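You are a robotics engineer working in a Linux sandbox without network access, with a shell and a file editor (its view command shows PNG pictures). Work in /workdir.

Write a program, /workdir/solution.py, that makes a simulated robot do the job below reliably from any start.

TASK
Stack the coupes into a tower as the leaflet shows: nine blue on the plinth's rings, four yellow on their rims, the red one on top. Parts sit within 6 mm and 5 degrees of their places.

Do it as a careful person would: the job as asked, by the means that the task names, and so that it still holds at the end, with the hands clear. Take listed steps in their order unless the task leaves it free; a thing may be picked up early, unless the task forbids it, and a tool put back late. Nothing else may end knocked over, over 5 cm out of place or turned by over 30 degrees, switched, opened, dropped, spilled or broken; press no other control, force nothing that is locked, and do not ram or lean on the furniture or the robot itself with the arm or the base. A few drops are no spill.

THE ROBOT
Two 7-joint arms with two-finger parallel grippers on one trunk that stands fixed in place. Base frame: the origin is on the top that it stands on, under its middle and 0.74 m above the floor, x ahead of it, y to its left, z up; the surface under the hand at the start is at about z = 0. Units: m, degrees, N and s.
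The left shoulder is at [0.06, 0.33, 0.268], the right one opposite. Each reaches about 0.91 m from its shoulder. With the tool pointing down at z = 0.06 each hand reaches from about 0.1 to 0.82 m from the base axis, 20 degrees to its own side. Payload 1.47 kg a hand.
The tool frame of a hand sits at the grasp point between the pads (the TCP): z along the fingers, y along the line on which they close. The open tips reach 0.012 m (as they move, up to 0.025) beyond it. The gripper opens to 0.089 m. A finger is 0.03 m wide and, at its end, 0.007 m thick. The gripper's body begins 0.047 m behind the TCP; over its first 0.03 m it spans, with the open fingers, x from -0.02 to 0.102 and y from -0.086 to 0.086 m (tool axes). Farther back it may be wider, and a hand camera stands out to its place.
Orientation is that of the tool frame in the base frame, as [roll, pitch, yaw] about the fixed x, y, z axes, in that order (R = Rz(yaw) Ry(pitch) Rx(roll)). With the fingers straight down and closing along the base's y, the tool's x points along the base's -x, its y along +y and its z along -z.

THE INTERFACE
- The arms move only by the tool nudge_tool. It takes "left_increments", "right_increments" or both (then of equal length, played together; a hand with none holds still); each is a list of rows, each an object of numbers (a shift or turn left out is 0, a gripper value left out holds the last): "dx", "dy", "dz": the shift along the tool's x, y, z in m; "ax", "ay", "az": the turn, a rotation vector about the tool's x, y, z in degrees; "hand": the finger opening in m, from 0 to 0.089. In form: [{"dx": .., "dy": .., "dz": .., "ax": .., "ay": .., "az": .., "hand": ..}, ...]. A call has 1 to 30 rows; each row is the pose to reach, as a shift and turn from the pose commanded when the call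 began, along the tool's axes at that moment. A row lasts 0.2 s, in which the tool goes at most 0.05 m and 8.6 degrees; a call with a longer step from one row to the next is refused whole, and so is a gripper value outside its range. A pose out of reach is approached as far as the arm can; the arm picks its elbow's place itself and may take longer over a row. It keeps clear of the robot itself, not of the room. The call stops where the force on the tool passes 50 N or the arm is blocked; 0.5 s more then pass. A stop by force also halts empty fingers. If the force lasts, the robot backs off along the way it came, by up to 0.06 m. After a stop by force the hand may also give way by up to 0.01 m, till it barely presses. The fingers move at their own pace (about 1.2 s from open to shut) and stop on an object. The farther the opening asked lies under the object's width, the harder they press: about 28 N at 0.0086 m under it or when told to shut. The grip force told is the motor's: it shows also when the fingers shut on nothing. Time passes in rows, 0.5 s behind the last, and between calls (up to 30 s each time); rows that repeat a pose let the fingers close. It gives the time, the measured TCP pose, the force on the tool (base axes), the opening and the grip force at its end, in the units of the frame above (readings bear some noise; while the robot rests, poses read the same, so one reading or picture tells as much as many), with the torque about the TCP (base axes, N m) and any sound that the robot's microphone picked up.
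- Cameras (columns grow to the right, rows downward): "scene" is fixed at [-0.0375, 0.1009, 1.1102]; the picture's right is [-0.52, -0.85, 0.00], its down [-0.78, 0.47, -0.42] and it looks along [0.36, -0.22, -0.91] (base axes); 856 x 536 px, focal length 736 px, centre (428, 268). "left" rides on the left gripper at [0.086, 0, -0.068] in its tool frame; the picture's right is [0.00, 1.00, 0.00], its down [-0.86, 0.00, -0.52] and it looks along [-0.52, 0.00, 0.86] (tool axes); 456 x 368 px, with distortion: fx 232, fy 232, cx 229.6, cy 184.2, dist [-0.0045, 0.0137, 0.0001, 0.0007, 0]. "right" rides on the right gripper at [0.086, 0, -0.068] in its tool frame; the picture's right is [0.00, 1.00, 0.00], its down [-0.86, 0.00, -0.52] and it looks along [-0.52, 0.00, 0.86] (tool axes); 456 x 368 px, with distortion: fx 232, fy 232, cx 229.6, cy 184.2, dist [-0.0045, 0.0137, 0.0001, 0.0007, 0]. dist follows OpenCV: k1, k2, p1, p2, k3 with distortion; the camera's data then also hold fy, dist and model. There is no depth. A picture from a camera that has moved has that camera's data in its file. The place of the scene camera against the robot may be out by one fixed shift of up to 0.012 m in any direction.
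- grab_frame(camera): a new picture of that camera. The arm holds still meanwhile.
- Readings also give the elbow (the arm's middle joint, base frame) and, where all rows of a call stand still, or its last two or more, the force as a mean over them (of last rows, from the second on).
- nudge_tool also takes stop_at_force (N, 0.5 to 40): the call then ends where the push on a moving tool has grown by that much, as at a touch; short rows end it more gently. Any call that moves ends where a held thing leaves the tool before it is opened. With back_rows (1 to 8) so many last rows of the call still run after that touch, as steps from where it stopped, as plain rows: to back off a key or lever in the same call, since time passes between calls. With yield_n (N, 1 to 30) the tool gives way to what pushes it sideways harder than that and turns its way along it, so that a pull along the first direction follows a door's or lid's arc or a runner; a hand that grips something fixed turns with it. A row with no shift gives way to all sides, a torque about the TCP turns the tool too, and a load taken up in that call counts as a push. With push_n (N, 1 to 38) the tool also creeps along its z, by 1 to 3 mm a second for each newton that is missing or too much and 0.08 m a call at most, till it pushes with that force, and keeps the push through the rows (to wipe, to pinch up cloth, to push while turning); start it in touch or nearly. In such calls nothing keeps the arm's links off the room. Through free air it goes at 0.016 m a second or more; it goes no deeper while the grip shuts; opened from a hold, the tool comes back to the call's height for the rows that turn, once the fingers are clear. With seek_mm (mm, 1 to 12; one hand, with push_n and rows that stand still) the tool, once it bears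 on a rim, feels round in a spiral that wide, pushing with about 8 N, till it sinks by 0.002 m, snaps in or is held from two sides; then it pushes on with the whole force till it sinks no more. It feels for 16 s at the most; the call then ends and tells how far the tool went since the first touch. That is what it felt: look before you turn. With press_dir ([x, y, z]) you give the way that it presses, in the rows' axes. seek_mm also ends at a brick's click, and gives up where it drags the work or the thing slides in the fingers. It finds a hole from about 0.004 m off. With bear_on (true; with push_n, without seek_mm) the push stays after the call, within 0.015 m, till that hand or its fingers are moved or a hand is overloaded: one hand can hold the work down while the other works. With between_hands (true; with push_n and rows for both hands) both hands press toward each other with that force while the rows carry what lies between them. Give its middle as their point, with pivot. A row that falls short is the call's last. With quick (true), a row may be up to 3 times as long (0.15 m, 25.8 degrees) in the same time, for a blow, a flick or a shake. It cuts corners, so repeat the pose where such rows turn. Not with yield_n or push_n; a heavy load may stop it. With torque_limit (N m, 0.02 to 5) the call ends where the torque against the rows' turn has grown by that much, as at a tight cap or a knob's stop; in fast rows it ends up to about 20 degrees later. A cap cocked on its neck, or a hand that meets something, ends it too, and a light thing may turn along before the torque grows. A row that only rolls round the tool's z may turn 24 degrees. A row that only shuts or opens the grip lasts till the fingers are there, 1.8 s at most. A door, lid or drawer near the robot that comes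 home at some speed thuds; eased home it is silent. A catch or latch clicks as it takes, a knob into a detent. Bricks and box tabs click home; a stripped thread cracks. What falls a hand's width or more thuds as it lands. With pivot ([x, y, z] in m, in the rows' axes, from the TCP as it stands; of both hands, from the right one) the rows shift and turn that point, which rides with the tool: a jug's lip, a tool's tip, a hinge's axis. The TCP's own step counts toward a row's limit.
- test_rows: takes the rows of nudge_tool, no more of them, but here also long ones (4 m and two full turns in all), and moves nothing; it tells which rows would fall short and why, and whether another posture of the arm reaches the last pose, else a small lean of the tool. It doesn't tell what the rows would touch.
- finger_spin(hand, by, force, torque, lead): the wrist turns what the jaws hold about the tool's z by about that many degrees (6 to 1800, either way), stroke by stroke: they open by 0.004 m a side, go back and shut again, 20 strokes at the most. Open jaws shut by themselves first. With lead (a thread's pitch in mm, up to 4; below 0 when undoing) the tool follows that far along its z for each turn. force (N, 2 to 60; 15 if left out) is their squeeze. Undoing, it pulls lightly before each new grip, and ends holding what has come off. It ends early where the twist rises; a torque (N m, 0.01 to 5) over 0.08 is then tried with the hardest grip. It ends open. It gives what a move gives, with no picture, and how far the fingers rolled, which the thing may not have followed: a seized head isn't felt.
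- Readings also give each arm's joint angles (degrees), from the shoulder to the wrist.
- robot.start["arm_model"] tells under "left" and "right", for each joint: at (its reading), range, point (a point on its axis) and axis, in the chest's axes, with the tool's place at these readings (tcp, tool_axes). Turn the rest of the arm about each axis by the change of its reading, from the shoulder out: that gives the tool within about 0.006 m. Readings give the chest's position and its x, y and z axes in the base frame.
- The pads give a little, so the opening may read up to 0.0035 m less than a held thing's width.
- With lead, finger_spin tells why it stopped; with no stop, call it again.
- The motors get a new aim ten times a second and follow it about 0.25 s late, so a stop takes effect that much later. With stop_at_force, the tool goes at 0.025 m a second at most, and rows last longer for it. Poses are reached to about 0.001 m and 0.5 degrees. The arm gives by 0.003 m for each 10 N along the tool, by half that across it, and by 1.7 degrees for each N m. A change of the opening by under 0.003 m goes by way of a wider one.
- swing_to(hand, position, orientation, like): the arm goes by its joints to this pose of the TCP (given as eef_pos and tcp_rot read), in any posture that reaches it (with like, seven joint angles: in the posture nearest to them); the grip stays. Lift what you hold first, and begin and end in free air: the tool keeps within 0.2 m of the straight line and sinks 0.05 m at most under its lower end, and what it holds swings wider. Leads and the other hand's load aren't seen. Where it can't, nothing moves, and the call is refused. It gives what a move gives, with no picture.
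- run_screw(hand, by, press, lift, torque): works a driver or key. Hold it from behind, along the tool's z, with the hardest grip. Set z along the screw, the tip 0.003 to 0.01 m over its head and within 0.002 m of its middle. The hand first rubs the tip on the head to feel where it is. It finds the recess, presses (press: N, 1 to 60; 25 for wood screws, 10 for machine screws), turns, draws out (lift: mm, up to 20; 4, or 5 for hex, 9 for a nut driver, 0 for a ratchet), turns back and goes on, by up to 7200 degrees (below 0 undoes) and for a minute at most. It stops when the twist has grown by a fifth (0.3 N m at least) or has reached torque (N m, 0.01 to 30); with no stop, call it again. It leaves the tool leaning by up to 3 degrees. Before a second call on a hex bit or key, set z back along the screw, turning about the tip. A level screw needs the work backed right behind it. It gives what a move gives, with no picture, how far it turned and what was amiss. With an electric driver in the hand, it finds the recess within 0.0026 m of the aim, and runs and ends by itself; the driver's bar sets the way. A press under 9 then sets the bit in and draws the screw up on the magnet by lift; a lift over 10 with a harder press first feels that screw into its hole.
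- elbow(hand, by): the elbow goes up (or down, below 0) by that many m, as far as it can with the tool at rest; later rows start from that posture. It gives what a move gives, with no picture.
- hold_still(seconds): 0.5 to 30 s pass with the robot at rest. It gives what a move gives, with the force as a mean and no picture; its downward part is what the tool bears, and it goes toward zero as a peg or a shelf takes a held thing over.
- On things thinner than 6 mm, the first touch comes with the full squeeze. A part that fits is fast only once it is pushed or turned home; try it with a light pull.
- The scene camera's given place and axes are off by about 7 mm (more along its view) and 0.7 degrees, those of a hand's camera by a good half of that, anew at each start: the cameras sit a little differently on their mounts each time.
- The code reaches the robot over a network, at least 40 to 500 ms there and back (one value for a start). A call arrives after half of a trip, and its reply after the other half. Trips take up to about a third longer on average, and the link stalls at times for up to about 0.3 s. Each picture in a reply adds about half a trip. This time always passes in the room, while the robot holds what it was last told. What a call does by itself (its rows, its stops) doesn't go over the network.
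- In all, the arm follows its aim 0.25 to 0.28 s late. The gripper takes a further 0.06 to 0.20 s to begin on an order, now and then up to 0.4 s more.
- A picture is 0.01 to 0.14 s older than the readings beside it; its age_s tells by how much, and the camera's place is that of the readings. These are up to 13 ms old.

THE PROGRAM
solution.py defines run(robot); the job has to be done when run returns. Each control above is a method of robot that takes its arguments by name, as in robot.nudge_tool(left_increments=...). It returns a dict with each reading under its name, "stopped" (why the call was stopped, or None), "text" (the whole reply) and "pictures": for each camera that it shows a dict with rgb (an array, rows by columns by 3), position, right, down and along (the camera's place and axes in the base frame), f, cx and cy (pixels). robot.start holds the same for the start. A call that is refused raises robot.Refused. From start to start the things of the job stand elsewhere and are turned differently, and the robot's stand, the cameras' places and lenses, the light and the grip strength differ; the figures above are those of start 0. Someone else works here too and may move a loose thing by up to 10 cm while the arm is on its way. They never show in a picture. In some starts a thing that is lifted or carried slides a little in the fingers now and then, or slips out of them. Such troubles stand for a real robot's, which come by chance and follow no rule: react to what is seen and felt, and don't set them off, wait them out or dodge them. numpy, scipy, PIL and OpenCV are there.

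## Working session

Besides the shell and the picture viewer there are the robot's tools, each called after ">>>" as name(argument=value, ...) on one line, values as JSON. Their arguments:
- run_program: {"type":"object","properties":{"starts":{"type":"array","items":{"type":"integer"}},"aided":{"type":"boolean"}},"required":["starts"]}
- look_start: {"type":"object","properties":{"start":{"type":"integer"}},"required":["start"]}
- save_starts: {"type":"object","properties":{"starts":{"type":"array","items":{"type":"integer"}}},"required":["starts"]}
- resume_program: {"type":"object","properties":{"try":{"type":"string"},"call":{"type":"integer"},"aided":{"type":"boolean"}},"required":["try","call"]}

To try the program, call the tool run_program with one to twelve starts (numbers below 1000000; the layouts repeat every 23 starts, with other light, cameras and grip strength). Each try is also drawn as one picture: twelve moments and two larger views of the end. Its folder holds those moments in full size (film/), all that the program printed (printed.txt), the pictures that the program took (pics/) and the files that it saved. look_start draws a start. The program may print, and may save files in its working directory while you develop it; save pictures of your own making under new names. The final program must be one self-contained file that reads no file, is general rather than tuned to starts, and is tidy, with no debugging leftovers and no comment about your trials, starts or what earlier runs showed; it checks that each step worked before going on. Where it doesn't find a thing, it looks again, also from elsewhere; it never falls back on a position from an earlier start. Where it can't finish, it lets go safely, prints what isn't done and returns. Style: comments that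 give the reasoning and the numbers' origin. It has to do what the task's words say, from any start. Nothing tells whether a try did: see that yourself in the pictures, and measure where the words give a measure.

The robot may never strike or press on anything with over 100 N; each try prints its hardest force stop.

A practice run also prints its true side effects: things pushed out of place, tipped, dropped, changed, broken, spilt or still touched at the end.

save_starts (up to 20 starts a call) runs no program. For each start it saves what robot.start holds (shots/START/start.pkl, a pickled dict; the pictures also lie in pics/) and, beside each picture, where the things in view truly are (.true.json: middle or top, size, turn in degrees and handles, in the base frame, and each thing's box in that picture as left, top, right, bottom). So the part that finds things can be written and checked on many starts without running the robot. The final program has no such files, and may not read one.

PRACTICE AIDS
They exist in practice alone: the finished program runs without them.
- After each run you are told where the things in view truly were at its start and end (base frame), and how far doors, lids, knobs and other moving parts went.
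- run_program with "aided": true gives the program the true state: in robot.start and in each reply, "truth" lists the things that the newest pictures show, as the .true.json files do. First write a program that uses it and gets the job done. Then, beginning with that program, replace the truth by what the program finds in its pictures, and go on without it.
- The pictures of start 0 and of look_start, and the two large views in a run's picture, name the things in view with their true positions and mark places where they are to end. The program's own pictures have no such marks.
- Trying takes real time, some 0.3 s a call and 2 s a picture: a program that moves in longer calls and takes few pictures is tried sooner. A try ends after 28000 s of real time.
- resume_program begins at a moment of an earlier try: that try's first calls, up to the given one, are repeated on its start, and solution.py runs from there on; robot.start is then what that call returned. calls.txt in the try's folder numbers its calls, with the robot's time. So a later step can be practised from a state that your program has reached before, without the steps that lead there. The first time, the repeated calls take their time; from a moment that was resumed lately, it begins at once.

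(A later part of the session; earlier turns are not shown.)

```bash
cd /workdir/dev; ls -la; wc -l p*.py; cat mk.sh; cat dbg.py
```

```text
total 17940
drwxr-xr-x 3 agent agent    4096 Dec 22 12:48 .
drwxr-xr-x 7 agent agent    4096 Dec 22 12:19 ..
-rwxr-xr-x 1 agent agent     480 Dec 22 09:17 all.sh
-rw-r--r-- 1 agent agent    1217 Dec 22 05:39 c.py
-rw-r--r-- 1 agent agent    2758 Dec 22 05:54 cal.py
-rw-r--r-- 1 agent agent    2266 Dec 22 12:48 cmp.py
-rw-r--r-- 1 agent agent    1510 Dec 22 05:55 col.py
-rw-r--r-- 1 agent agent    1324 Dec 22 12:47 dbg.py
-rw-r--r-- 1 agent agent    6858 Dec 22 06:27 exp1.py
-rw-r--r-- 1 agent agent    2834 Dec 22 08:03 exp2.py
-rw-r--r-- 1 agent agent    2747 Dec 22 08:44 exp3.py
-rw-r--r-- 1 agent agent    1581 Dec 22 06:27 kin.py
-rw-r--r-- 1 agent agent 1992848 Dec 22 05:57 leaf.npy
-rw-r--r-- 1 agent agent    1192 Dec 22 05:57 leaf.py
-rw-r--r-- 1 agent agent     764 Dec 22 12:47 lg.py
-rw-r--r-- 1 agent agent 3699187 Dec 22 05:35 m0.png
-rw-r--r-- 1 agent agent 3714267 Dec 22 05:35 m1.png
-rw-r--r-- 1 agent agent 3614258 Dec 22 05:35 m2.png
-rw-r--r-- 1 agent agent 3164667 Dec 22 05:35 m3.png
-rwxr-xr-x 1 agent agent     371 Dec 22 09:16 mk.sh
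-rw-r--r-- 1 agent agent   15799 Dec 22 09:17 mock.py
-rw-r--r-- 1 agent agent    4483 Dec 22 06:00 o0.txt
-rw-r--r-- 1 agent agent    4377 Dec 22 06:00 o1.txt
-rw-r--r-- 1 agent agent    9044 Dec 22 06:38 old_p2.py
-rw-r--r-- 1 agent agent   20570 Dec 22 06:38 old_p3.py
-rw-r--r-- 1 agent agent   24251 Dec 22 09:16 p1_vision.py
-rw-r--r-- 1 agent agent   15853 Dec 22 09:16 p2_arm.py
-rw-r--r-- 1 agent agent   17727 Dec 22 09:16 p3_scene.py
-rw-r--r-- 1 agent agent   28483 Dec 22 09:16 p4_job.py
-rw-r--r-- 1 agent agent    1210 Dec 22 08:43 pr1.py
-rw-r--r-- 1 agent agent    1260 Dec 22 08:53 pr2.py
-rw-r--r-- 1 agent agent    2541 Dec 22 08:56 pr3.py
-rw-r--r-- 1 agent agent    2379 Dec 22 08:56 pr4.py
-rw-r--r-- 1 agent agent    2583 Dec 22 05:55 prof.py
-rw-r--r-- 1 agent agent     919 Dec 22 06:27 rec.py
-rw-r--r-- 1 agent agent    1420 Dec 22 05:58 t1.py
-rw-r--r-- 1 agent agent    1638 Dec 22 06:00 t2.py
-rw-r--r-- 1 agent agent     487 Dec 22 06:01 t3.py
-rw-r--r-- 1 agent agent     834 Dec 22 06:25 t4.py
-rw-r--r-- 1 agent agent     767 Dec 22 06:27 t5.py
-rw-r--r-- 1 agent agent    1098 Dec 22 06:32 t6.py
-rw-r--r-- 1 agent agent     825 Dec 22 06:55 t7.py
drwxr-xr-x 2 agent agent    4096 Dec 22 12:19 v2
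-rw-r--r-- 1 agent agent 1890245 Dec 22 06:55 z.png
  521 p1_vision.py
  325 p2_arm.py
  323 p3_scene.py
  500 p4_job.py
   20 pr1.py
   18 pr2.py
   48 pr3.py
   29 pr4.py
   45 prof.py
 1829 total
#!/bin/bash
# mk.sh dbg.py: debugging build; mk.sh: final build
cd /workdir/dev
if [ -n "$1" ]; then cat p1_vision.py p2_arm.py p3_scene.py p4_job.py "$@" > ../solution.py; else cat p1_vision.py p2_arm.py p3_scene.py p4_job.py | sed '/#D$/d' > ../solution.py; fi
python3 -c "import sys; sys.path.insert(0,'/workdir'); sys.dont_write_bytecode=True; import solution"; date


class Recorder:
    def __init__(self, robot):
        self._robot, self.start, self.Refused, self.log = robot, robot.start, robot.Refused, [("start", {}, robot.start)]

    def __getattr__(self, name):
        def call(**kwargs):
            try:
                reply = getattr(self._robot, name)(**kwargs)
            except self.Refused as refusal:
                self.log.append((name, kwargs, {"refused": str(refusal)}))
                raise
            self.log.append((name, kwargs, reply))
            return reply
        return call

    def save(self):
        import pickle
        def slim(reply):
            reply = dict(reply)
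            if reply.get("pictures"):
                reply["pictures"] = {c: {k: v for k, v in p.items() if k != "rgb"} for c, p in reply["pictures"].items()}
            return reply
        pickle.dump([(n, k, slim(r)) for n, k, r in self.log], open("log.pkl", "wb"))


np.set_printoptions(suppress=True, linewidth=200)
RECORDER = None


def dbg(*words):
    print("[%d]" % (len(RECORDER.log) - 1 if RECORDER else 0), *words, file=OUT, flush=True)


def run(robot):
    global RECORDER, OUT
    OUT = None if type(robot).__name__ == "Mock" else open("dbg.txt", "w")
    RECORDER = Recorder(robot)
    try:
        Job(RECORDER).build()
    finally:
        RECORDER.save()
```

```bash
cd /workdir/dev; cat p1_vision.py
```

```text
"""Stack fourteen coupes into the leaflet's tower: 3 x 3 blue, 2 x 2 yellow, one red.

The plinth's rings calibrate the hand cameras, which then find the coupes. Each coupe is
gripped round its bowl from above, measured in the hand, set down by touch and looked at
again. Lengths are in m, angles in degrees, and places in the base frame.
"""
import copy
from collections import namedtuple
from itertools import islice, product

import cv2
import numpy as np
from scipy import ndimage
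from scipy.optimize import least_squares
from scipy.sparse import coo_matrix
from scipy.sparse.csgraph import dijkstra
from scipy.spatial import KDTree
from scipy.spatial.distance import cdist
from scipy.spatial.transform import Rotation

# ---------------------------------------------------------------- the things' measures

# A coupe as circles (radius, height over its sole), fitted to the edge of its colour in
# calibrated pictures. That edge lies up to 1 mm inside the true one.
HEIGHT, BOWL_RADIUS, FOOT_RADIUS = 0.078, 0.028, 0.024
BOWL = ((0.0278, HEIGHT), (0.0268, 0.064), (0.0250, 0.056), (0.0205, 0.049), (0.0105, 0.041))
FOOT = ((0.0235, 0.0), (0.0233, 0.0025))
STEM = ((0.004, 0.003), (0.004, 0.041))

# The plinth: a square slate with 3 x 3 gold rings, measured in calibrated pictures.
PLINTH_TOP, PLINTH_HALF, PITCH, RING_RADIUS = 0.012, 0.105, 0.062, 0.0256
RINGS = np.array([(i, j) for i in (-1, 0, 1) for j in (-1, 0, 1)], float)

# The leaflet leans back at 60 degrees. Its print, in 2 cm cells from dark (#) to white (.),
# serves to find it: it is an obstacle, and the coupes drawn on it must not count.
LEAFLET_SLOPE, LEAFLET_CELL = 60.0, 0.02
LEAFLET = (
    ".+++++++++...........",
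    "...++..++............",
    "......++.....+.......",
    ".........++......+...",
    "..+#+...+###+...++...",
    ".+####+.+###....+++..",
    ".+###+..+++++..++++..",
    "....+....+++....++...",
    ".....................",
    "..........+....+++++.",
    ".........+++..+#####.",
    "...+.....##++.+#####.",
    "...++...+###+.+#####.",
    "..+++...+###+.+#####.",
    "..........+....+++++.",
)

# Weights of white-balanced R, G, B that sum to zero, so that any grey gives 0, and that
# give 0 or less for the two other colours. Over the pixel's brightness, a coupe gives 0.12
# to 0.4 and the room less than 0.04.
CHROMA = {"blue": (-0.5, -0.5, 1.0), "yellow": (0.0, 1.0, -1.0), "red": (1.0, -1.5, 0.5)}
TINT_NONE, TINT_FULL = 0.04, 0.10


def unit(angle):
    """The horizontal unit vector(s) with this heading."""
    return np.stack([np.cos(np.radians(angle)), np.sin(np.radians(angle))], -1)


def heading(vector):
    return np.degrees(np.arctan2(vector[1], vector[0]))


def wrap(angle):
    return (angle + 180.0) % 360.0 - 180.0


def turned(points, angle):
    """Plane points turned about the origin."""
    return np.asarray(points) @ np.array([unit(angle), unit(angle + 90.0)])


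def at_height(points, z):
    points = np.asarray(points, float)
    return np.concatenate([points, np.full(points.shape[:-1] + (1,), z)], -1)


def circles(profile, count):
    around = unit(np.arange(count) * 360.0 / count)
    return np.concatenate([at_height(radius * around, z) for radius, z in profile])


def disc_kernel(radius, cell):
    reach = int(radius / cell)
    y, x = np.mgrid[-reach:reach + 1, -reach:reach + 1] * cell
    kernel = (np.hypot(x, y) <= radius).astype(np.float32)
    return kernel / kernel.sum()


def table_grid(cell):
    """Points [row, column, xy] over all of the table that the arms can reach."""
    return np.stack(np.meshgrid(np.arange(-0.16, 0.80, cell), np.arange(-0.86, 0.86, cell),
                                indexing="ij"), -1)


# ---------------------------------------------------------------- pictures

def white_of(rgb):
    """A camera's colour cast: the median of its brighter greys, which the table dominates."""
    pixels = rgb.reshape(-1, 3).astype(np.float32)
    top = pixels.max(1)
    greys = pixels[(top - pixels.min(1) < 0.4 * top) & (top < 250)]
    return np.median(greys[greys.sum(1) >= np.percentile(greys.sum(1), 60)], 0)


class View:
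    """A white-balanced picture with the geometry of the camera that took it."""

    def __init__(self, camera, picture, white, mount):
        self.camera = camera
        self.given = (np.array(picture["position"], float),
                      np.array([picture[axis] for axis in ("right", "down", "along")], float))
        self.focal = np.array([picture["f"], picture.get("fy", picture["f"])])
        self.centre = np.array([picture["cx"], picture["cy"]])
        self.dist = np.array(picture.get("dist", np.zeros(5)), float)
        rgb = picture["rgb"].astype(np.float32) / white
        self.grey = rgb.mean(2)
        self.chroma = {colour: rgb @ np.float32(weights) for colour, weights in CHROMA.items()}
        # The 0.25 keeps the grain of black things from counting as colour.
        self.tint = {colour: np.clip((chroma / (3 * self.grey + 0.25) - TINT_NONE)
                                     / (TINT_FULL - TINT_NONE), 0, 1)
                     for colour, chroma in self.chroma.items()}
        self.clear = np.ones(self.grey.shape, np.float32)
        self.remount(mount)

    def remount(self, mount):
        """Correct the given pose by a shift and a rotation vector in the camera's axes."""
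        position, axes = self.given
        self.position = position + mount[:3] @ axes
        self.axes = Rotation.from_rotvec(mount[3:]).as_matrix() @ axes

    def project(self, points):
        q = (points - self.position) @ self.axes.T
        depth = np.maximum(q[..., 2], 1e-3)
        x, y = (np.clip(q[..., i] / depth, -3, 3) for i in (0, 1))
        k1, k2, p1, p2, k3 = self.dist
        r2 = x * x + y * y
        radial = 1 + r2 * (k1 + r2 * (k2 + r2 * k3))
        bent = np.stack([x * radial + 2 * p1 * x * y + p2 * (r2 + 2 * x * x),
                         y * radial + 2 * p2 * x * y + p1 * (r2 + 2 * y * y)], -1)
        return bent * self.focal + self.centre

    def on_plane(self, pixels, z):
        """Where the rays through these pixels meet the level plane at z."""
        flat = cv2.undistortPoints(((pixels - self.centre) / self.focal).reshape(-1, 1, 2),
                                   np.eye(3), self.dist).reshape(-1, 2)
        rays = at_height(flat, 1.0) @ self.axes
        return (self.position + rays * ((z - self.position[2]) / rays[:, 2:]))[:, :2]

    @staticmethod
    def sample(image, pixels):
        return ndimage.map_coordinates(image, [pixels[..., 1], pixels[..., 0]], order=1)

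    def silhouette(self, parts):
        """The pixels covered by convex parts, each given by its corner points."""
        mask = np.zeros(self.grey.shape, np.uint8)
        for part in parts:
            part = part[(part - self.position) @ self.axes[2] > 0.005]
            if len(part) < 3:
                continue
            hull = cv2.convexHull(np.round(self.project(part) * 4).astype(np.int32))
            cv2.fillConvexPoly(mask, hull, 1, shift=2)
        return mask > 0

    def without(self, parts):
        """A copy in which nothing is read where these parts are seen."""
        view = copy.copy(self)
        view.clear = self.clear * ~self.silhouette(parts)
        return view


# ---------------------------------------------------------------- plinth and calibration
# A plinth is [x, y, heading] of its middle ring.

def on_plinth(plinth, cells):
    return plinth[:2] + turned(PITCH * np.asarray(cells), plinth[2])


def search_plinth(view):
    """The best fit of nine bright rings on dark ground in one view: (contrast, plinth)."""
    cell = 0.002
    grid = table_grid(cell)
    grey = view.sample(view.grey, view.project(at_height(grid, PLINTH_TOP)))
    ground = cv2.morphologyEx(grey, cv2.MORPH_OPEN, np.ones((7, 7), np.uint8))
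    lines = np.minimum((grey - ground) / (ground + 0.1), 0.5) * (ground < 0.6)
    y, x = np.mgrid[-16:17, -16:17] * cell
    ring = np.exp(-0.5 * ((np.hypot(x, y) - RING_RADIUS) / cell) ** 2)
    inside = np.hypot(x, y) < RING_RADIUS - 0.008
    response = cv2.filter2D(lines, -1, (ring / ring.sum() - inside / inside.sum()).astype(np.float32))
    best = (0.0, None)
    for angle in range(-45, 45, 2):
        rings = [np.roll(response, -shift, (0, 1))
                 for shift in np.round(turned(RINGS * PITCH, angle) / cell).astype(int)]
        # The weakest ring counts too: six rings alone would also fit one pitch aside.
        score = (np.mean(rings, 0) + np.min(rings, 0)) / 2
        index = np.unravel_index(score.argmax(), score.shape)
        if score[index] > best[0]:
            best = (score[index], np.append(grid[index], angle))
    return best


def ring_pixels(view, plinth, reach):
    """Pixels on the rings' middle lines within reach of where they should be, and their ring."""
    steps = np.linspace(-reach, reach, 41)
    spokes = unit(np.arange(0, 360, 15))[:, None] * (RING_RADIUS + steps)[:, None]
    pixels = view.project(at_height(on_plinth(plinth, RINGS)[:, None, None] + spokes, PLINTH_TOP))
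    grey = view.sample(view.grey, pixels)
    ground, peak = np.percentile(grey, 30, -1), grey.max(-1)
    weight = np.maximum(grey - (ground + peak)[..., None] / 2, 0) + 1e-9
    weight /= weight.sum(-1, keepdims=True)
    middle = weight @ steps
    spread = np.sqrt((weight * (steps - middle[..., None]) ** 2).sum(-1))
    # A ring is one thin line with slate on both sides and no coupe in front.
    good = ((peak > 1.4 * ground + 0.05) & (spread < 0.0011) & (np.abs(middle) < reach - 0.0015)
            & (view.sample(view.clear, pixels).min(-1) > 0.99)
            & (view.sample(np.maximum.reduce(list(view.tint.values())), pixels)[..., [0, -1]].max(-1) < 0.5))
    return (weight[..., None] * pixels).sum(2)[good], np.nonzero(good)[0]


def ring_errors(view, plinth, pixels, rings):
    """How far these pixels lie from their rings, in mm."""
    spokes = view.on_plane(pixels, PLINTH_TOP) - on_plinth(plinth, RINGS)[rings]
    return (np.linalg.norm(spokes, axis=1) - RING_RADIUS) * 1000


def follow_plinth(view, plinth):
    """Refine the plinth's place in one view: (plinth, number of ring points that agree)."""
    agreeing = 0
    for reach in (0.008, 0.005, 0.004):
        found = ring_pixels(view, plinth, reach)
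        if len(found[1]) < 20:
            return plinth, 0
        fit = least_squares(lambda p: ring_errors(view, p, *found), plinth,
                            x_scale=(1e-3, 1e-3, 1.0), loss="soft_l1", f_scale=0.4)
        plinth, agreeing = fit.x, int((np.abs(fit.fun) < 1.0).sum())
    return plinth, agreeing


def calibrate(sightings):
    """Fit the cameras' mounts and the plinth to (view, rough plinth in that view) pairs.

    Turning the wrist between views shows a mount's shift; moving sideways shows its turn.
    Returns the plinth, the mounts by camera and the rings' typical error in mm.
    """
    cameras = sorted({view.camera for view, _ in sightings})
    plinth = sightings[0][1]
    found = [ring_pixels(view, rough, 0.004) for view, rough in sightings]
    # The mounts' stated errors, 4 mm and 0.4 degrees, hold what the views leave open.
    spread = np.tile([0.004] * 3 + [np.radians(0.4)] * 3, len(cameras))

    def errors(values):
        mounts = dict(zip(cameras, values[3:].reshape(-1, 6)))
        parts = [values[3:] / spread]
        for (view, _), points in zip(sightings, found):
            view.remount(mounts[view.camera])
            parts.append(ring_errors(view, values[:3], *points))
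        return np.concatenate(parts)

    fit = least_squares(errors, np.append(plinth, np.zeros(len(spread))), loss="soft_l1", f_scale=0.5,
                        x_scale=np.append((1e-3, 1e-3, 0.1), spread / 4))
    typical = np.median(np.abs(errors(fit.x)))
    return fit.x[:3], dict(zip(cameras, fit.x[3:].reshape(-1, 6))), typical


# ---------------------------------------------------------------- leaflet
# A leaflet is [x, y, heading] of the middle of its lower edge; it leans along the heading.

def leaflet_points(leaflet, across, up):
    flat = np.stack([up * np.cos(np.radians(LEAFLET_SLOPE)), across], -1)
    height = up * np.sin(np.radians(LEAFLET_SLOPE))
    return np.concatenate([leaflet[:2] + turned(flat, leaflet[2]), height[..., None]], -1)


def leaflet_sheet(leaflet, cell, margin=0.0):
    """Points all over the sheet, about a cell apart."""
    half, length = len(LEAFLET[0]) * LEAFLET_CELL / 2 + margin, len(LEAFLET) * LEAFLET_CELL + margin
    across, up = np.meshgrid(np.linspace(-half, half, int(2 * half / cell) + 2),
                             np.linspace(0, length, int(length / cell) + 2))
    return leaflet_points(leaflet, across.ravel(), up.ravel())


def search_leaflet(views):
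    """The leaflet whose print correlates best with the views: (correlation, leaflet)."""
    shades = np.array([["#+.".index(mark) for mark in row] for row in LEAFLET], float).ravel()
    row, column = np.indices((len(LEAFLET), len(LEAFLET[0]))).reshape(2, -1)
    across = ((len(LEAFLET[0]) - 1) / 2 - column) * LEAFLET_CELL
    up = (len(LEAFLET) - row) * LEAFLET_CELL
    blurred = [cv2.GaussianBlur(view.grey, (0, 0), view.focal[0] / 100) for view in views]

    def scores(places, angle):
        points = leaflet_points(np.array([0, 0, angle]), across, up) + at_height(places, 0)[:, None]
        total, count = 0.0, 0.0
        for view, grey in zip(views, blurred):
            pixels = view.project(points)
            weight = view.sample(view.clear, pixels)
            seen = weight.sum(1, keepdims=True) + 1e-6
            a, b = (values - (weight * values).sum(1, keepdims=True) / seen
                    for values in (view.sample(grey, pixels), shades))
            sums = [(weight * product).sum(1) for product in (a * b, a * a, b * b)]
            total = total + seen[:, 0] * sums[0] / np.sqrt(sums[1] * sums[2] + 1e-6)
            count = count + seen[:, 0]
        # A glimpse of a few cells can match anything, so it needs more to score.
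        return total / (count + len(shades) / 2)

    best = (0.0, np.array([0.55, 0.0, 0.0]))
    for span, step, angles in (((0.2, 0.5), 0.02, (0,)), ((0.04, 0.04), 0.008, range(-15, 16, 3))):
        offsets = np.meshgrid(*(np.arange(-reach, reach + step / 2, step) for reach in span))
        places = best[1][:2] + np.stack(offsets, -1).reshape(-1, 2)
        for angle in angles:
            score = scores(places, angle)
            if score.max() > best[0]:
                best = (score.max(), np.append(places[score.argmax()], angle))
    return best


# ---------------------------------------------------------------- coupes

SHELL = np.concatenate([
    circles([(BOWL_RADIUS, HEIGHT), (BOWL_RADIUS, 0.071), (BOWL_RADIUS, 0.064), (0.026, 0.056), (0.022, 0.049),
             (0.012, 0.041), (FOOT_RADIUS, 0.002)], 36),
    circles([(0.004, z) for z in np.arange(0.006, 0.04, 0.008)], 3)])


class Coupe:
    """A coupe's colour and pose: the middle of its sole, and axes with z toward its rim."""

    def __init__(self, colour, sole, axes=Rotation.identity()):
        self.colour, self.sole, self.axes = colour, np.array(sole, float), axes

    @property
    def axis(self):
        return self.axes.apply([0, 0, 1.0])

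    @property
    def tilt(self):
        return np.degrees(np.arccos(np.clip(self.axis[2], -1, 1)))

    @property
    def fallen(self):
        return self.tilt > 8

    def along(self, height):
        return self.sole + height * self.axis

    def place(self, points):
        return self.sole + self.axes.apply(points)

    def parts(self, count=24, margin=0.0):
        """Bowl, foot and stem, each as the corners of a convex body."""
        return [self.place(circles(np.add(profile, (margin, 0)), count)) for profile in (BOWL, FOOT, STEM)]

    def shell(self):
        """Points all over it, no more than 8 mm apart."""
        return self.place(SHELL)

    def clearance(self, points):
        """The least distance between these points and the cylinder that holds it."""
        local = self.axes.apply(points - self.sole, inverse=True)
        return np.hypot(np.maximum(np.hypot(local[:, 0], local[:, 1]) - BOWL_RADIUS, 0),
                        np.maximum(np.abs(local[:, 2] - HEIGHT / 2) - HEIGHT / 2 + 0.004, 0)).min()

    def moved(self, change):
        """Shifted by change[:3], and tipped about its own x and y through its bowl's middle."""
        axes = self.axes * Rotation.from_rotvec([change[3], change[4], 0], degrees=True)
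        pivot = HEIGHT - 0.01
        return Coupe(self.colour, self.along(pivot) + change[:3] - axes.apply([0, 0, pivot]), axes)


OUTWARD = unit(np.arange(0, 360, 7.5))


def outline_edges(view, coupe, reach):
    """Match the model's outline to colour edges up to reach (m) away.

    Returns model points, outward picture normals, the edges' places along the normals and
    their weights, and the number of outline points that are in plain view.
    """
    bowl, foot = circles(BOWL, 96), circles(FOOT, 96)
    pixels = [view.project(coupe.place(part)) for part in (bowl, foot)]
    extents = [part @ OUTWARD.T for part in pixels]
    picks = [extent.argmax(0) for extent in extents]
    points = np.concatenate([bowl[picks[0]], foot[picks[1]]])
    starts = np.concatenate([pixels[0][picks[0]], pixels[1][picks[1]]])
    normals = np.concatenate([OUTWARD, OUTWARD])
    # Where bowl and foot overlap, neither is outline.
    shown = np.concatenate([(extents[i][picks[i]] - extents[1 - i].max(0)).max(1) > 2 for i in (0, 1)])
    shown &= view.sample(view.clear, starts) > 0.99

    span = int(max(2 * reach * view.focal[0] / np.linalg.norm(coupe.along(0.05) - view.position), 4))
    steps = np.arange(-span - 8, span + 9) / 2
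    rays = starts[:, None] + steps[:, None] * normals[:, None]
    tint = view.sample(view.tint[coupe.colour], rays)
    fall = -ndimage.gaussian_filter1d(view.sample(view.chroma[coupe.colour], rays), 1.5, order=1)
    inside = ndimage.maximum_filter1d(tint, 5)[:, 3:-13]
    outside = ndimage.uniform_filter1d(tint, 3)[:, 14:-2]
    clear = ndimage.minimum_filter1d(view.sample(view.clear, rays), 13)[:, 8:-8] > 0.99
    peak = (fall == ndimage.maximum_filter1d(fall, 3))[:, 8:-8]
    edge = fall[:, 8:-8] * (peak & (inside > 0.6) & (outside < 0.4) & clear)
    best = (edge * (1 - 0.5 * np.abs(steps[8:-8]) / steps[-9])).argmax(1)
    index = np.arange(len(best))
    left, top, right = (fall[index, best + 8 + i] for i in (-1, 0, 1))
    good = shown & (edge[index, best] > 0.008)
    fine = (left - right) / np.minimum(2 * (left - 2 * top + right), -1e-9)
    places = (starts * normals).sum(1) + steps[best + 8] + fine / 2
    # Rim and foot have crisp edges; reflections wash the colour out of the bowl's flank.
    weights = np.where((points[:, 2] < 0.01) | (points[:, 2] > HEIGHT - 0.001), 1.0, 0.25)
    return points[good], normals[good], places[good], weights[good], int(shown.sum())


def fit_coupe(views, coupe, freedom, reaches=(0.008, 0.004, 0.002)):
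    """Fit a coupe's outline in the views: (coupe, share of its visible outline that agrees).

    freedom holds, row by row, the changes (as Coupe.moved takes them) that are to be expected.
    """
    freedom = np.asarray(freedom, float)
    amounts, share = np.zeros(len(freedom)), 0.0
    for reach in reaches:
        edges = [outline_edges(view, coupe.moved(amounts @ freedom), reach) for view in views]
        weights = np.concatenate([edge[3] for edge in edges])
        if len(weights) < 10:
            return coupe, 0.0

        def errors(values):
            trial = coupe.moved(values @ freedom)
            gaps = [(view.project(trial.place(points)) * normals).sum(1) - places
                    for view, (points, normals, places, _, _) in zip(views, edges) if len(points)]
            return np.append(np.concatenate(gaps) * weights, 0.5 * values)

        fit = least_squares(errors, amounts, loss="soft_l1", f_scale=0.3, xtol=1e-3, ftol=1e-3)
        amounts = fit.x
        share = (np.abs(fit.fun[:len(weights)]) < 0.8).sum() / max(sum(edge[4] for edge in edges), 30)
    return coupe.moved(amounts @ freedom), share


STANDING = ((0.02, 0, 0, 0, 0), (0, 0.02, 0, 0, 0))
ANYHOW = np.diag((0.02, 0.02, 0.02, 20, 20))


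def coverage(view, coupe):
    """(share of the coupe's visible silhouette that has its colour, share that is visible)."""
    pixels = view.project(coupe.place(circles(((0.02, 0.072), (0.011, 0.06), (0.017, 0.002)), 16)))
    clear = view.sample(view.clear, pixels)
    return (view.sample(view.tint[coupe.colour], pixels) * clear).sum() / max(clear.sum(), 1), clear.mean()


def standing_coupes(view, z=0.0):
    """All coupes in a view that stand at height z, each with its share of agreeing outline.

    Seen from anywhere, such a coupe's colour covers a disc at the rim's height and one at
    the foot's, one right over the other.
    """
    cell = 0.004
    grid = table_grid(cell)
    levels = [(view.project(at_height(grid, z + height)), disc_kernel(radius, cell))
              for radius, height in ((0.026, 0.074), (0.022, 0.002))]
    found = []
    for colour, tint in view.tint.items():
        score = np.minimum(*(cv2.filter2D(view.sample(tint * view.clear, pixels), -1, kernel)
                             for pixels, kernel in levels))
        for _ in range(30):
            index = np.unravel_index(score.argmax(), score.shape)
            if score[index] < 0.6:
                break
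            coupe, share = fit_coupe([view], Coupe(colour, at_height(grid[index], z)), STANDING)
            score[np.linalg.norm(grid - grid[index], axis=-1) < 0.03] = 0
            found.append((coupe, share))
    return found


def bowl_places(views, colour):
    """Places, the likeliest first, where rays through thick patches of a colour cross."""
    grid = table_grid(0.006).reshape(-1, 2)
    points = np.concatenate([at_height(grid, z) for z in np.arange(0.016, 0.24, 0.008)])
    score, backers = np.zeros(len(points)), np.zeros(len(points))
    for view in views:
        # What is masked may hide more of a bowl, so it doesn't make a patch thinner.
        patches = cv2.medianBlur(np.uint8((view.tint[colour] > 0.5) | (view.clear < 0.5)), 3)
        pixels = view.project(points)
        seen = view.sample(view.clear, pixels) > 0.5
        thickness = (view.sample(cv2.distanceTransform(patches, cv2.DIST_L2, 3), pixels)
                     * ((points - view.position) @ view.axes[2]) / view.focal[0])
        score += seen * (np.minimum(thickness, BOWL_RADIUS) - 0.006)
        backers += seen & (thickness > 0.010)
    score[backers < 2] = 0
    while score.max() > 0.012:
        place = points[score.argmax()]
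        score[np.linalg.norm(points - place, axis=1) < 0.03] = 0
        yield place


def explained(views, coupe):
    """The coloured less the uncoloured area under a coupe's silhouettes, in bowls."""
    total = 0.0
    for view in views:
        under = view.silhouette(coupe.parts(12))
        scale = (np.linalg.norm(coupe.along(0.05) - view.position) / view.focal[0] / BOWL_RADIUS) ** 2 / np.pi
        total += scale * ((2 * view.tint[coupe.colour][under] - 1) * view.clear[under]).sum()
    return total


def stray_coupe(views, colour):
    """The coupe, in any attitude, that best explains the views' patches of a colour, or None."""
    attitudes = [Rotation.from_euler("yz", (tilt, angle), degrees=True) for tilt in (0, 30, 60, 87, 115, 145, 180)
                 for angle in np.linspace(0, 360, int(16 * np.sin(np.radians(tilt))) + 1, endpoint=False)]
    fits = []
    for place in islice(bowl_places(views, colour), 3):
        trials = [Coupe(colour, place - axes.apply([0, 0, 0.06]), axes) for axes in attitudes]
        for trial in sorted(trials, key=lambda trial: -explained(views, trial))[:4]:
            coupe, share = fit_coupe(views, trial, ANYHOW, reaches=(0.014, 0.01, 0.006, 0.004, 0.002))
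            if share > 0.5 and coupe.shell()[:, 2].min() > -0.006:
                fits.append((explained(views, coupe) * share, coupe))
    if fits: dbg("  stray fits", [(round(g, 2), c.along(0.06).round(3), round(c.tilt)) for g, c in fits])  #D
    gain, coupe = max(fits, key=lambda fit: fit[0], default=(0.0, None))
    return coupe if gain > 0.6 else None
```

```bash
cd /workdir/dev; cat p2_arm.py
```

```text
# ---------------------------------------------------------------- the robot's shape
# A tool pose is [x, y, z, roll, pitch, yaw] as the robot reads it, with roll near 180 and the
# yaw (the heading of the camera's side) not wrapped. A pitch above 0 lowers the camera.
# A ball is [x, y, z, radius].

# Open, the fingers clear a bowl by 7 mm and its neighbours in the tower by 6 mm. Shut is far
# enough under a bowl's width for the full grip force.
OPEN, SHUT = 0.070, 0.040

# The links, measured to about 0.01 by aiming one hand at the other arm with test_rows. Each
# runs between two marks on the chain floor (0), shoulder, upper arm's end, elbow, forearm's
# start, wrist, last motor, flange, TCP (8), and lies inward of it along a joint's axis.
LINKS = (  # from, to, joint, inward, radius
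    (0.15, 1.00, 1, 0.000, 0.065), (1.00, 1.36, 1, 0.076, 0.064), (1.30, 1.75, 3, 0.015, 0.058),
    (1.82, 3.00, 3, 0.028, 0.062), (3.00, 4.25, 3, -0.065, 0.058), (4.00, 4.50, 3, 0.000, 0.058),
    (4.70, 5.00, 5, -0.045, 0.055), (5.00, 6.80, 5, 0.000, 0.057), (7.20, 7.70, 5, 0.000, 0.105))
BEADS = np.array([(mark, *link[2:]) for link in LINKS for mark in np.linspace(*link[:2], 4)])
TRUNK, SWINGING, WRIST = slice(0, 8), slice(4, 32), slice(24, 32)

# The camera pole between the arms, measured the same way; it leans back.
POLE = np.array([(0, 0, 0, 0.056), (0, 0, 0.07, 0.038)]
                + [(0.03 - 0.31 * z, 0, z, 0.038) for z in np.arange(0.11, 0.7, 0.04)])


def axes_of(pose):
    return Rotation.from_euler("xyz", pose[3:], degrees=True)


def shifted(pose, by):
    return pose + np.pad(by, (0, 6 - len(by)))


def raised(pose, by):
    return shifted(pose, (0, 0, by))


def backed(pose, z):
    """The pose drawn back along its fingers, but at 45 degrees or steeper, to the height z."""
    fingers = axes_of(pose).apply([0, 0, 1.0])
    sideways = fingers[:2] / max(-fingers[2], np.linalg.norm(fingers[:2]))
    return shifted(pose, np.append(-sideways, 1) * (z - pose[2]))


def hand_boxes(gap):
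    """[box, (low, high), xyz] in tool axes: fingers, their links, housing and camera."""
    # The tips swing on an arc: 0.012 beyond the TCP when open, 0.025 when shut.
    pad, tip = gap / 2, 0.012 + 0.013 * np.sqrt(max(1 - (gap / 0.089) ** 2, 0))
    return np.array([
        [(-0.015, pad, tip - 0.042), (0.015, pad + 0.012, tip)],
        [(-0.015, -pad - 0.012, tip - 0.042), (0.015, -pad, tip)],
        [(-0.020, pad, -0.09), (0.020, pad + 0.042, tip - 0.042)],
        [(-0.020, -pad - 0.042, -0.09), (0.020, -pad, tip - 0.042)],
        [(-0.020, -0.040, -0.09), (0.020, 0.040, -0.047)],
        [(-0.040, -0.065, -0.15), (0.040, 0.065, -0.077)],
        [(0.040, -0.022, -0.15), (0.104, 0.022, -0.047)]])


def hand_corners(pose, gap=OPEN):
    """[box, corner, xyz] in the base frame."""
    picks = np.indices((2, 2, 2)).reshape(3, -1).T
    return pose[:3] + hand_boxes(gap)[:, picks, np.arange(3)] @ axes_of(pose).as_matrix().T


def hand_depth(pose):
    """How far the hand reaches under its TCP."""
    return pose[2] - hand_corners(pose)[..., 2].min()


def clearance(pose, things, boxes=hand_boxes(OPEN)):
    """The least distance, up to 0.05, between the open hand and these points or balls."""
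    local, radii = (things[:, :3] - pose[:3]) @ axes_of(pose).as_matrix(), things[:, 3:].sum(1)
    near = (np.abs(local - (0.03, 0, -0.065)) < np.add.outer(radii, (0.125, 0.14, 0.14))).all(1)
    outside = np.maximum(np.maximum(boxes[:, 0] - local[near, None], local[near, None] - boxes[:, 1]), 0)
    return (np.linalg.norm(outside, axis=-1) - radii[near, None]).min(initial=0.05)


def carried(coupe, start, goal):
    """Where a coupe in the hand gets to when the tool goes from one pose to another."""
    turn = axes_of(goal) * axes_of(start).inv()
    return Coupe(coupe.colour, goal[:3] + turn.apply(coupe.sole - start[:3]), turn * coupe.axes)


def between(balls, things):
    """The least distance between balls and other balls or points."""
    return (cdist(balls[:, :3], things[:, :3]) - balls[:, 3:] - things[:, 3:].sum(1)).min(initial=1.0)


# ---------------------------------------------------------------- paths

def eased(poses, step):
    """Row poses along a path, a step or 8.3 degrees (8.6 may be) apart at most, with gentler
    first and last rows so that the arm settles."""
    change = np.diff(poses, axis=0)
    rows = np.maximum(np.linalg.norm(change[:, :3], axis=1) / step, np.abs(change[:, 3:]).sum(1) / 8.3)
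    along = np.append(0, np.cumsum(rows + 1e-6))
    speeds = np.ones(int(np.ceil(along[-1] + 1.6)))
    speeds[0] *= 0.5
    speeds[-2:] *= (0.65, 0.25)
    marks = np.cumsum(speeds) / speeds.sum() * along[-1]
    return np.stack([np.interp(marks, along, column) for column in poses.T], 1)


def rows_of(start, legs, step=0.04):
    """The row poses of each leg, which is a pose or a run of poses."""
    runs = []
    for leg in legs:
        runs.append(eased(np.vstack([start, leg]), step))
        start = runs[-1][-1]
    return runs


def route(start, goal, keep_off):
    """A smooth way over the table that shuns (points, radius, weight) zones where it can."""
    cell = 0.015
    grid = table_grid(cell)
    cost = np.ones(grid.shape[:2])
    for points, radius, weight in keep_off:
        if len(points):
            cost += weight * np.maximum(1 - KDTree(np.asarray(points)[:, :2]).query(grid)[0] / radius, 0)
    node = np.arange(cost.size).reshape(cost.shape)
    here = node[2:-2, 2:-2].ravel()
    hops = [(i, j) for i in range(-2, 3) for j in range(-2, 3) if np.gcd(i, j) == 1]
    there = np.concatenate([here + i * cost.shape[1] + j for i, j in hops])
    lengths = np.repeat([np.hypot(*hop) for hop in hops], len(here))
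    here = np.tile(here, len(hops))
    graph = coo_matrix((lengths * (cost.flat[here] + cost.flat[there]), (here, there)), (cost.size,) * 2)
    first, last = (np.linalg.norm(grid[2:-2, 2:-2] - end[:2], axis=-1).argmin() for end in (start, goal))
    first, last = node[2:-2, 2:-2].flat[first], node[2:-2, 2:-2].flat[last]
    before = dijkstra(graph.tocsr(), indices=first, return_predecessors=True)[1]
    nodes = [last]
    while nodes[-1] != first:
        nodes.append(before[nodes[-1]])
    way = np.vstack([start[:2], grid.reshape(-1, 2)[nodes[-2:0:-1]], goal[:2]])
    for _ in range(4):
        way[1:-1] = (way[:-2] + 2 * way[1:-1] + way[2:]) / 4
    return way


# ---------------------------------------------------------------- an arm

class Trouble(Exception):
    """A step did not work as meant, and the scene must be looked at again."""


class Arm:
    """One arm: its model, its commanded pose, its latest readings and its moves."""

    def __init__(self, robot, side):
        self.robot, self.side, self.reading = robot, side, robot.start
        self.model = {name: np.array(values) for name, values in robot.start["arm_model"][side].items()}
        self.joints = np.vstack([self.model["point"], self.model["tcp"]]) + robot.start["chest position"]
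        self.base = self.joints[0, :2]
        self.outward = np.sign(self.base[1])
        # The last joint reads about the tool's yaw less the arm's own heading (the right
        # arm is mirrored), which tells on what side of its end stop the wrist is.
        self.pose = self.pose_at(self.read("eef_pos"), self.outward * self.angles[6])
        self.pose = self.measured()
        self.load = None

    def read(self, name):
        return self.reading[f"{self.side}_{name}"]

    @property
    def angles(self):
        return np.array(self.read("joint angles"))

    @property
    def holding(self):
        """Told to shut, empty fingers go to SHUT; round a bowl they stay well over that."""
        return self.read("grip_force") > 8 and self.read("finger_gap") > SHUT + 0.004

    @property
    def held(self):
        """The coupe in the hand, where it is now. The load is that coupe in the tool's frame."""
        return self.load and carried(self.load, np.zeros(6), self.pose)

    @held.setter
    def held(self, coupe):
        self.load = coupe and carried(coupe, self.pose, np.zeros(6))

    def measured(self):
        pose = np.concatenate([self.read("eef_pos"), self.read("tcp_rot")])
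        pose[3:] = self.pose[3:] + wrap(pose[3:] - self.pose[3:])
        return pose

    def reach(self, place):
        return np.linalg.norm(np.asarray(place)[..., :2] - self.base, axis=-1)

    def bearing(self, place):
        return heading((np.asarray(place)[..., :2] - self.base).T)

    def pose_at(self, place, twist=0.0, pitch=0.0):
        """The tool pointing down at a place. With no twist the camera is on the far side."""
        return np.array([*place, 180.0, pitch, self.bearing(place) + twist])

    def twist(self, pose):
        return pose[5] - self.bearing(pose)

    # ------------------------------------------------------------ the model

    def skeleton(self, angles):
        """The joints' points (the TCP last) and axes, and the tool's axes, at these angles."""
        turn, points, axes = np.eye(3), [self.joints[0]], []
        for axis, change, link in zip(self.model["axis"], np.radians(angles - self.model["at"]),
                                      np.diff(self.joints, axis=0)):
            axes.append(turn @ axis)
            turn = turn @ cv2.Rodrigues(change * axis)[0]
            points.append(points[-1] + turn @ link)
        return np.array(points), np.array(axes), turn @ self.model["tool_axes"].T

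    def bulk(self, angles):
        """The balls that hold the arm and its hand."""
        points, axes, _ = self.skeleton(angles)
        forearm, motor = (points[i] + axes[i] * ((points[i - 1] - points[i]) @ axes[i]) for i in (4, 6))
        chain = np.array([points[0] * (1, 1, 0), *points[1:4], forearm, points[4], motor, *points[6:]])
        middles = np.maximum(1 - np.abs(BEADS[:, :1] - np.arange(len(chain))), 0) @ chain
        return np.hstack([middles - self.outward * BEADS[:, 2:3] * axes[BEADS[:, 1].astype(int)], BEADS[:, 3:]])

    def slack(self, angles):
        """How far the joints are from their nearest end stop."""
        return min((angles - self.model["range"][:, 0]).min(), (self.model["range"][:, 1] - angles).min())

    def solve(self, pose, angles, swivel=None):
        """The joint angles for a pose, or None; swivel holds the third joint at that angle.

        The least change of the angles, which this finds, is also the robot's choice as long
        as that keeps it clear of itself: the elbows agree to about 5 mm.
        """
        goal, free = axes_of(pose).as_matrix(), (np.arange(7) != 2) | (swivel is None)
        if swivel is not None:
            angles = angles + (swivel - angles[2]) * np.array([-1, 0, 1, 0, 0, 0, 0])
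        for _ in range(15):
            points, axes, tool = self.skeleton(angles)
            error = np.append(pose[:3] - points[-1], 0.3 * cv2.Rodrigues(goal @ tool.T)[0])
            if np.abs(error).max() < 0.001:
                return angles
            jacobian = np.hstack([np.cross(axes, points[-1] - points[:-1]), 0.3 * axes]).T * free
            step = np.degrees(jacobian.T @ np.linalg.solve(jacobian @ jacobian.T + 1e-5 * np.eye(6), error))
            angles = angles + step / max(np.abs(step).max() / 25, 1)
        return None

    def posture(self, pose, swivel=0.0):
        """The angles for a pose with the elbow on top, or None."""
        guess = np.array([-self.outward * self.bearing(pose), -10, 0, 130, 0, 60, self.outward * self.twist(pose)])
        return self.solve(pose, guess, swivel)

    # ------------------------------------------------------------ moves

    def rows(self, poses):
        back, turn, rows = axes_of(self.pose).inv(), np.zeros(3), []
        for pose in poses:
            # Past half a turn, the rotation vector must go on growing and not flip.
            short = (back * axes_of(pose)).as_rotvec(degrees=True)
            turn = min(short, short * (1 - 360 / (np.linalg.norm(short) + 1e-9)), key=lambda v: np.linalg.norm(v - turn))
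            rows.append(dict(zip(("dx", "dy", "dz", "ax", "ay", "az"),
                                 back.apply(pose[:3] - self.pose[:3]).tolist() + turn.tolist())))
        return rows

    def can_follow(self, legs):
        """Ask the robot whether the arm gets along these legs, clear of the robot itself."""
        runs = rows_of(self.pose, legs)
        # It takes 30 rows: thin each leg evenly but keep its end.
        stride = int(np.ceil(sum(map(len, runs)) / (30 - len(runs))))
        rows = self.rows(np.vstack([poses[::-stride][::-1] for poses in runs]))
        reply = self.robot.test_rows(**{f"{self.side}_increments": rows})
        if "every row is in reach" not in reply["text"]: dbg("   TEST_ROWS:", reply["text"][:200])  #D
        return "every row is in reach" in reply["text"]

    def settle(self, reading, pose):
        """Take in the reply to a move to this pose; returns why the arm isn't there, or None."""
        self.reading, self.pose = reading, np.array(pose)
        error = self.measured() - self.pose
        short = np.abs(error[:3]).max() > 0.006 or np.abs(error[3:]).max() > 3
        stopped = reading["stopped"] or ("it fell short" if short else None)
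        # Rows count from the commanded pose, which only the noisy readings tell: trust them
        # fully after a stop, otherwise just enough to keep from drifting.
        self.pose += error * (1.0 if stopped else 0.2)
        return stopped

    def send(self, poses, gap=None, **options):
        """Run one call through these poses; returns why it stopped early, or None."""
        rows = self.rows(poses)
        if gap is not None:
            rows[0]["hand"] = gap
        return self.settle(self.robot.nudge_tool(**{f"{self.side}_increments": rows}, **options), poses[-1])

    def move(self, *legs, step=0.04, gap=None):
        """Go along each leg, easing to rest between legs."""
        calls = []
        for poses in rows_of(self.pose, legs, step):
            if calls and len(calls[-1]) + len(poses) <= 30:
                calls[-1] = np.vstack([calls[-1], poses])
            else:
                calls += [poses[i:i + 30] for i in range(0, len(poses), 30)]
        for poses in calls:
            stopped = self.send(poses, gap)
            gap = None
            if stopped:
                raise Trouble(f"the {self.side} arm stopped: {stopped}")

    def feel_to(self, pose, force, fine=0.0):
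        """Go straight to a pose unless something is touched; the last `fine` m go at 5 mm/s."""
        length = np.linalg.norm(pose[:3] - self.pose[:3])
        fine = min(fine, length)
        marks = np.append(np.linspace(0, length - fine, int((length - fine) / 0.0045) + 2)[1:],
                          np.linspace(length - fine, length, int(fine / 0.001) + 1)[1:])
        poses = [self.pose + (pose - self.pose) * mark / max(length, 1e-9) for mark in marks]
        return any(self.send(poses[i:i + 30], stop_at_force=force) for i in range(0, len(poses), 30))

    def set_gap(self, gap):
        self.send([self.pose], gap)
        return self.read("finger_gap")

    def swivel_to(self, swivel):
        """Swing the elbow round the resting tool, in steps so short that the tool hardly strays."""
        for step in np.linspace(self.angles[2], swivel, int((abs(swivel - self.angles[2]) + 26) / 30) + 1)[1:]:
            angles = self.solve(self.pose, self.angles, step)
            if angles is None:
                raise Trouble(f"the {self.side} elbow can't swing round")
            stopped = self.settle(self.robot.swing_to(hand=self.side, position=self.pose[:3].tolist(), like=angles.tolist(),
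                                                      orientation=wrap(self.pose[3:]).tolist()), self.pose)
            if stopped:
                raise Trouble(f"the {self.side} elbow stopped: {stopped}")
```

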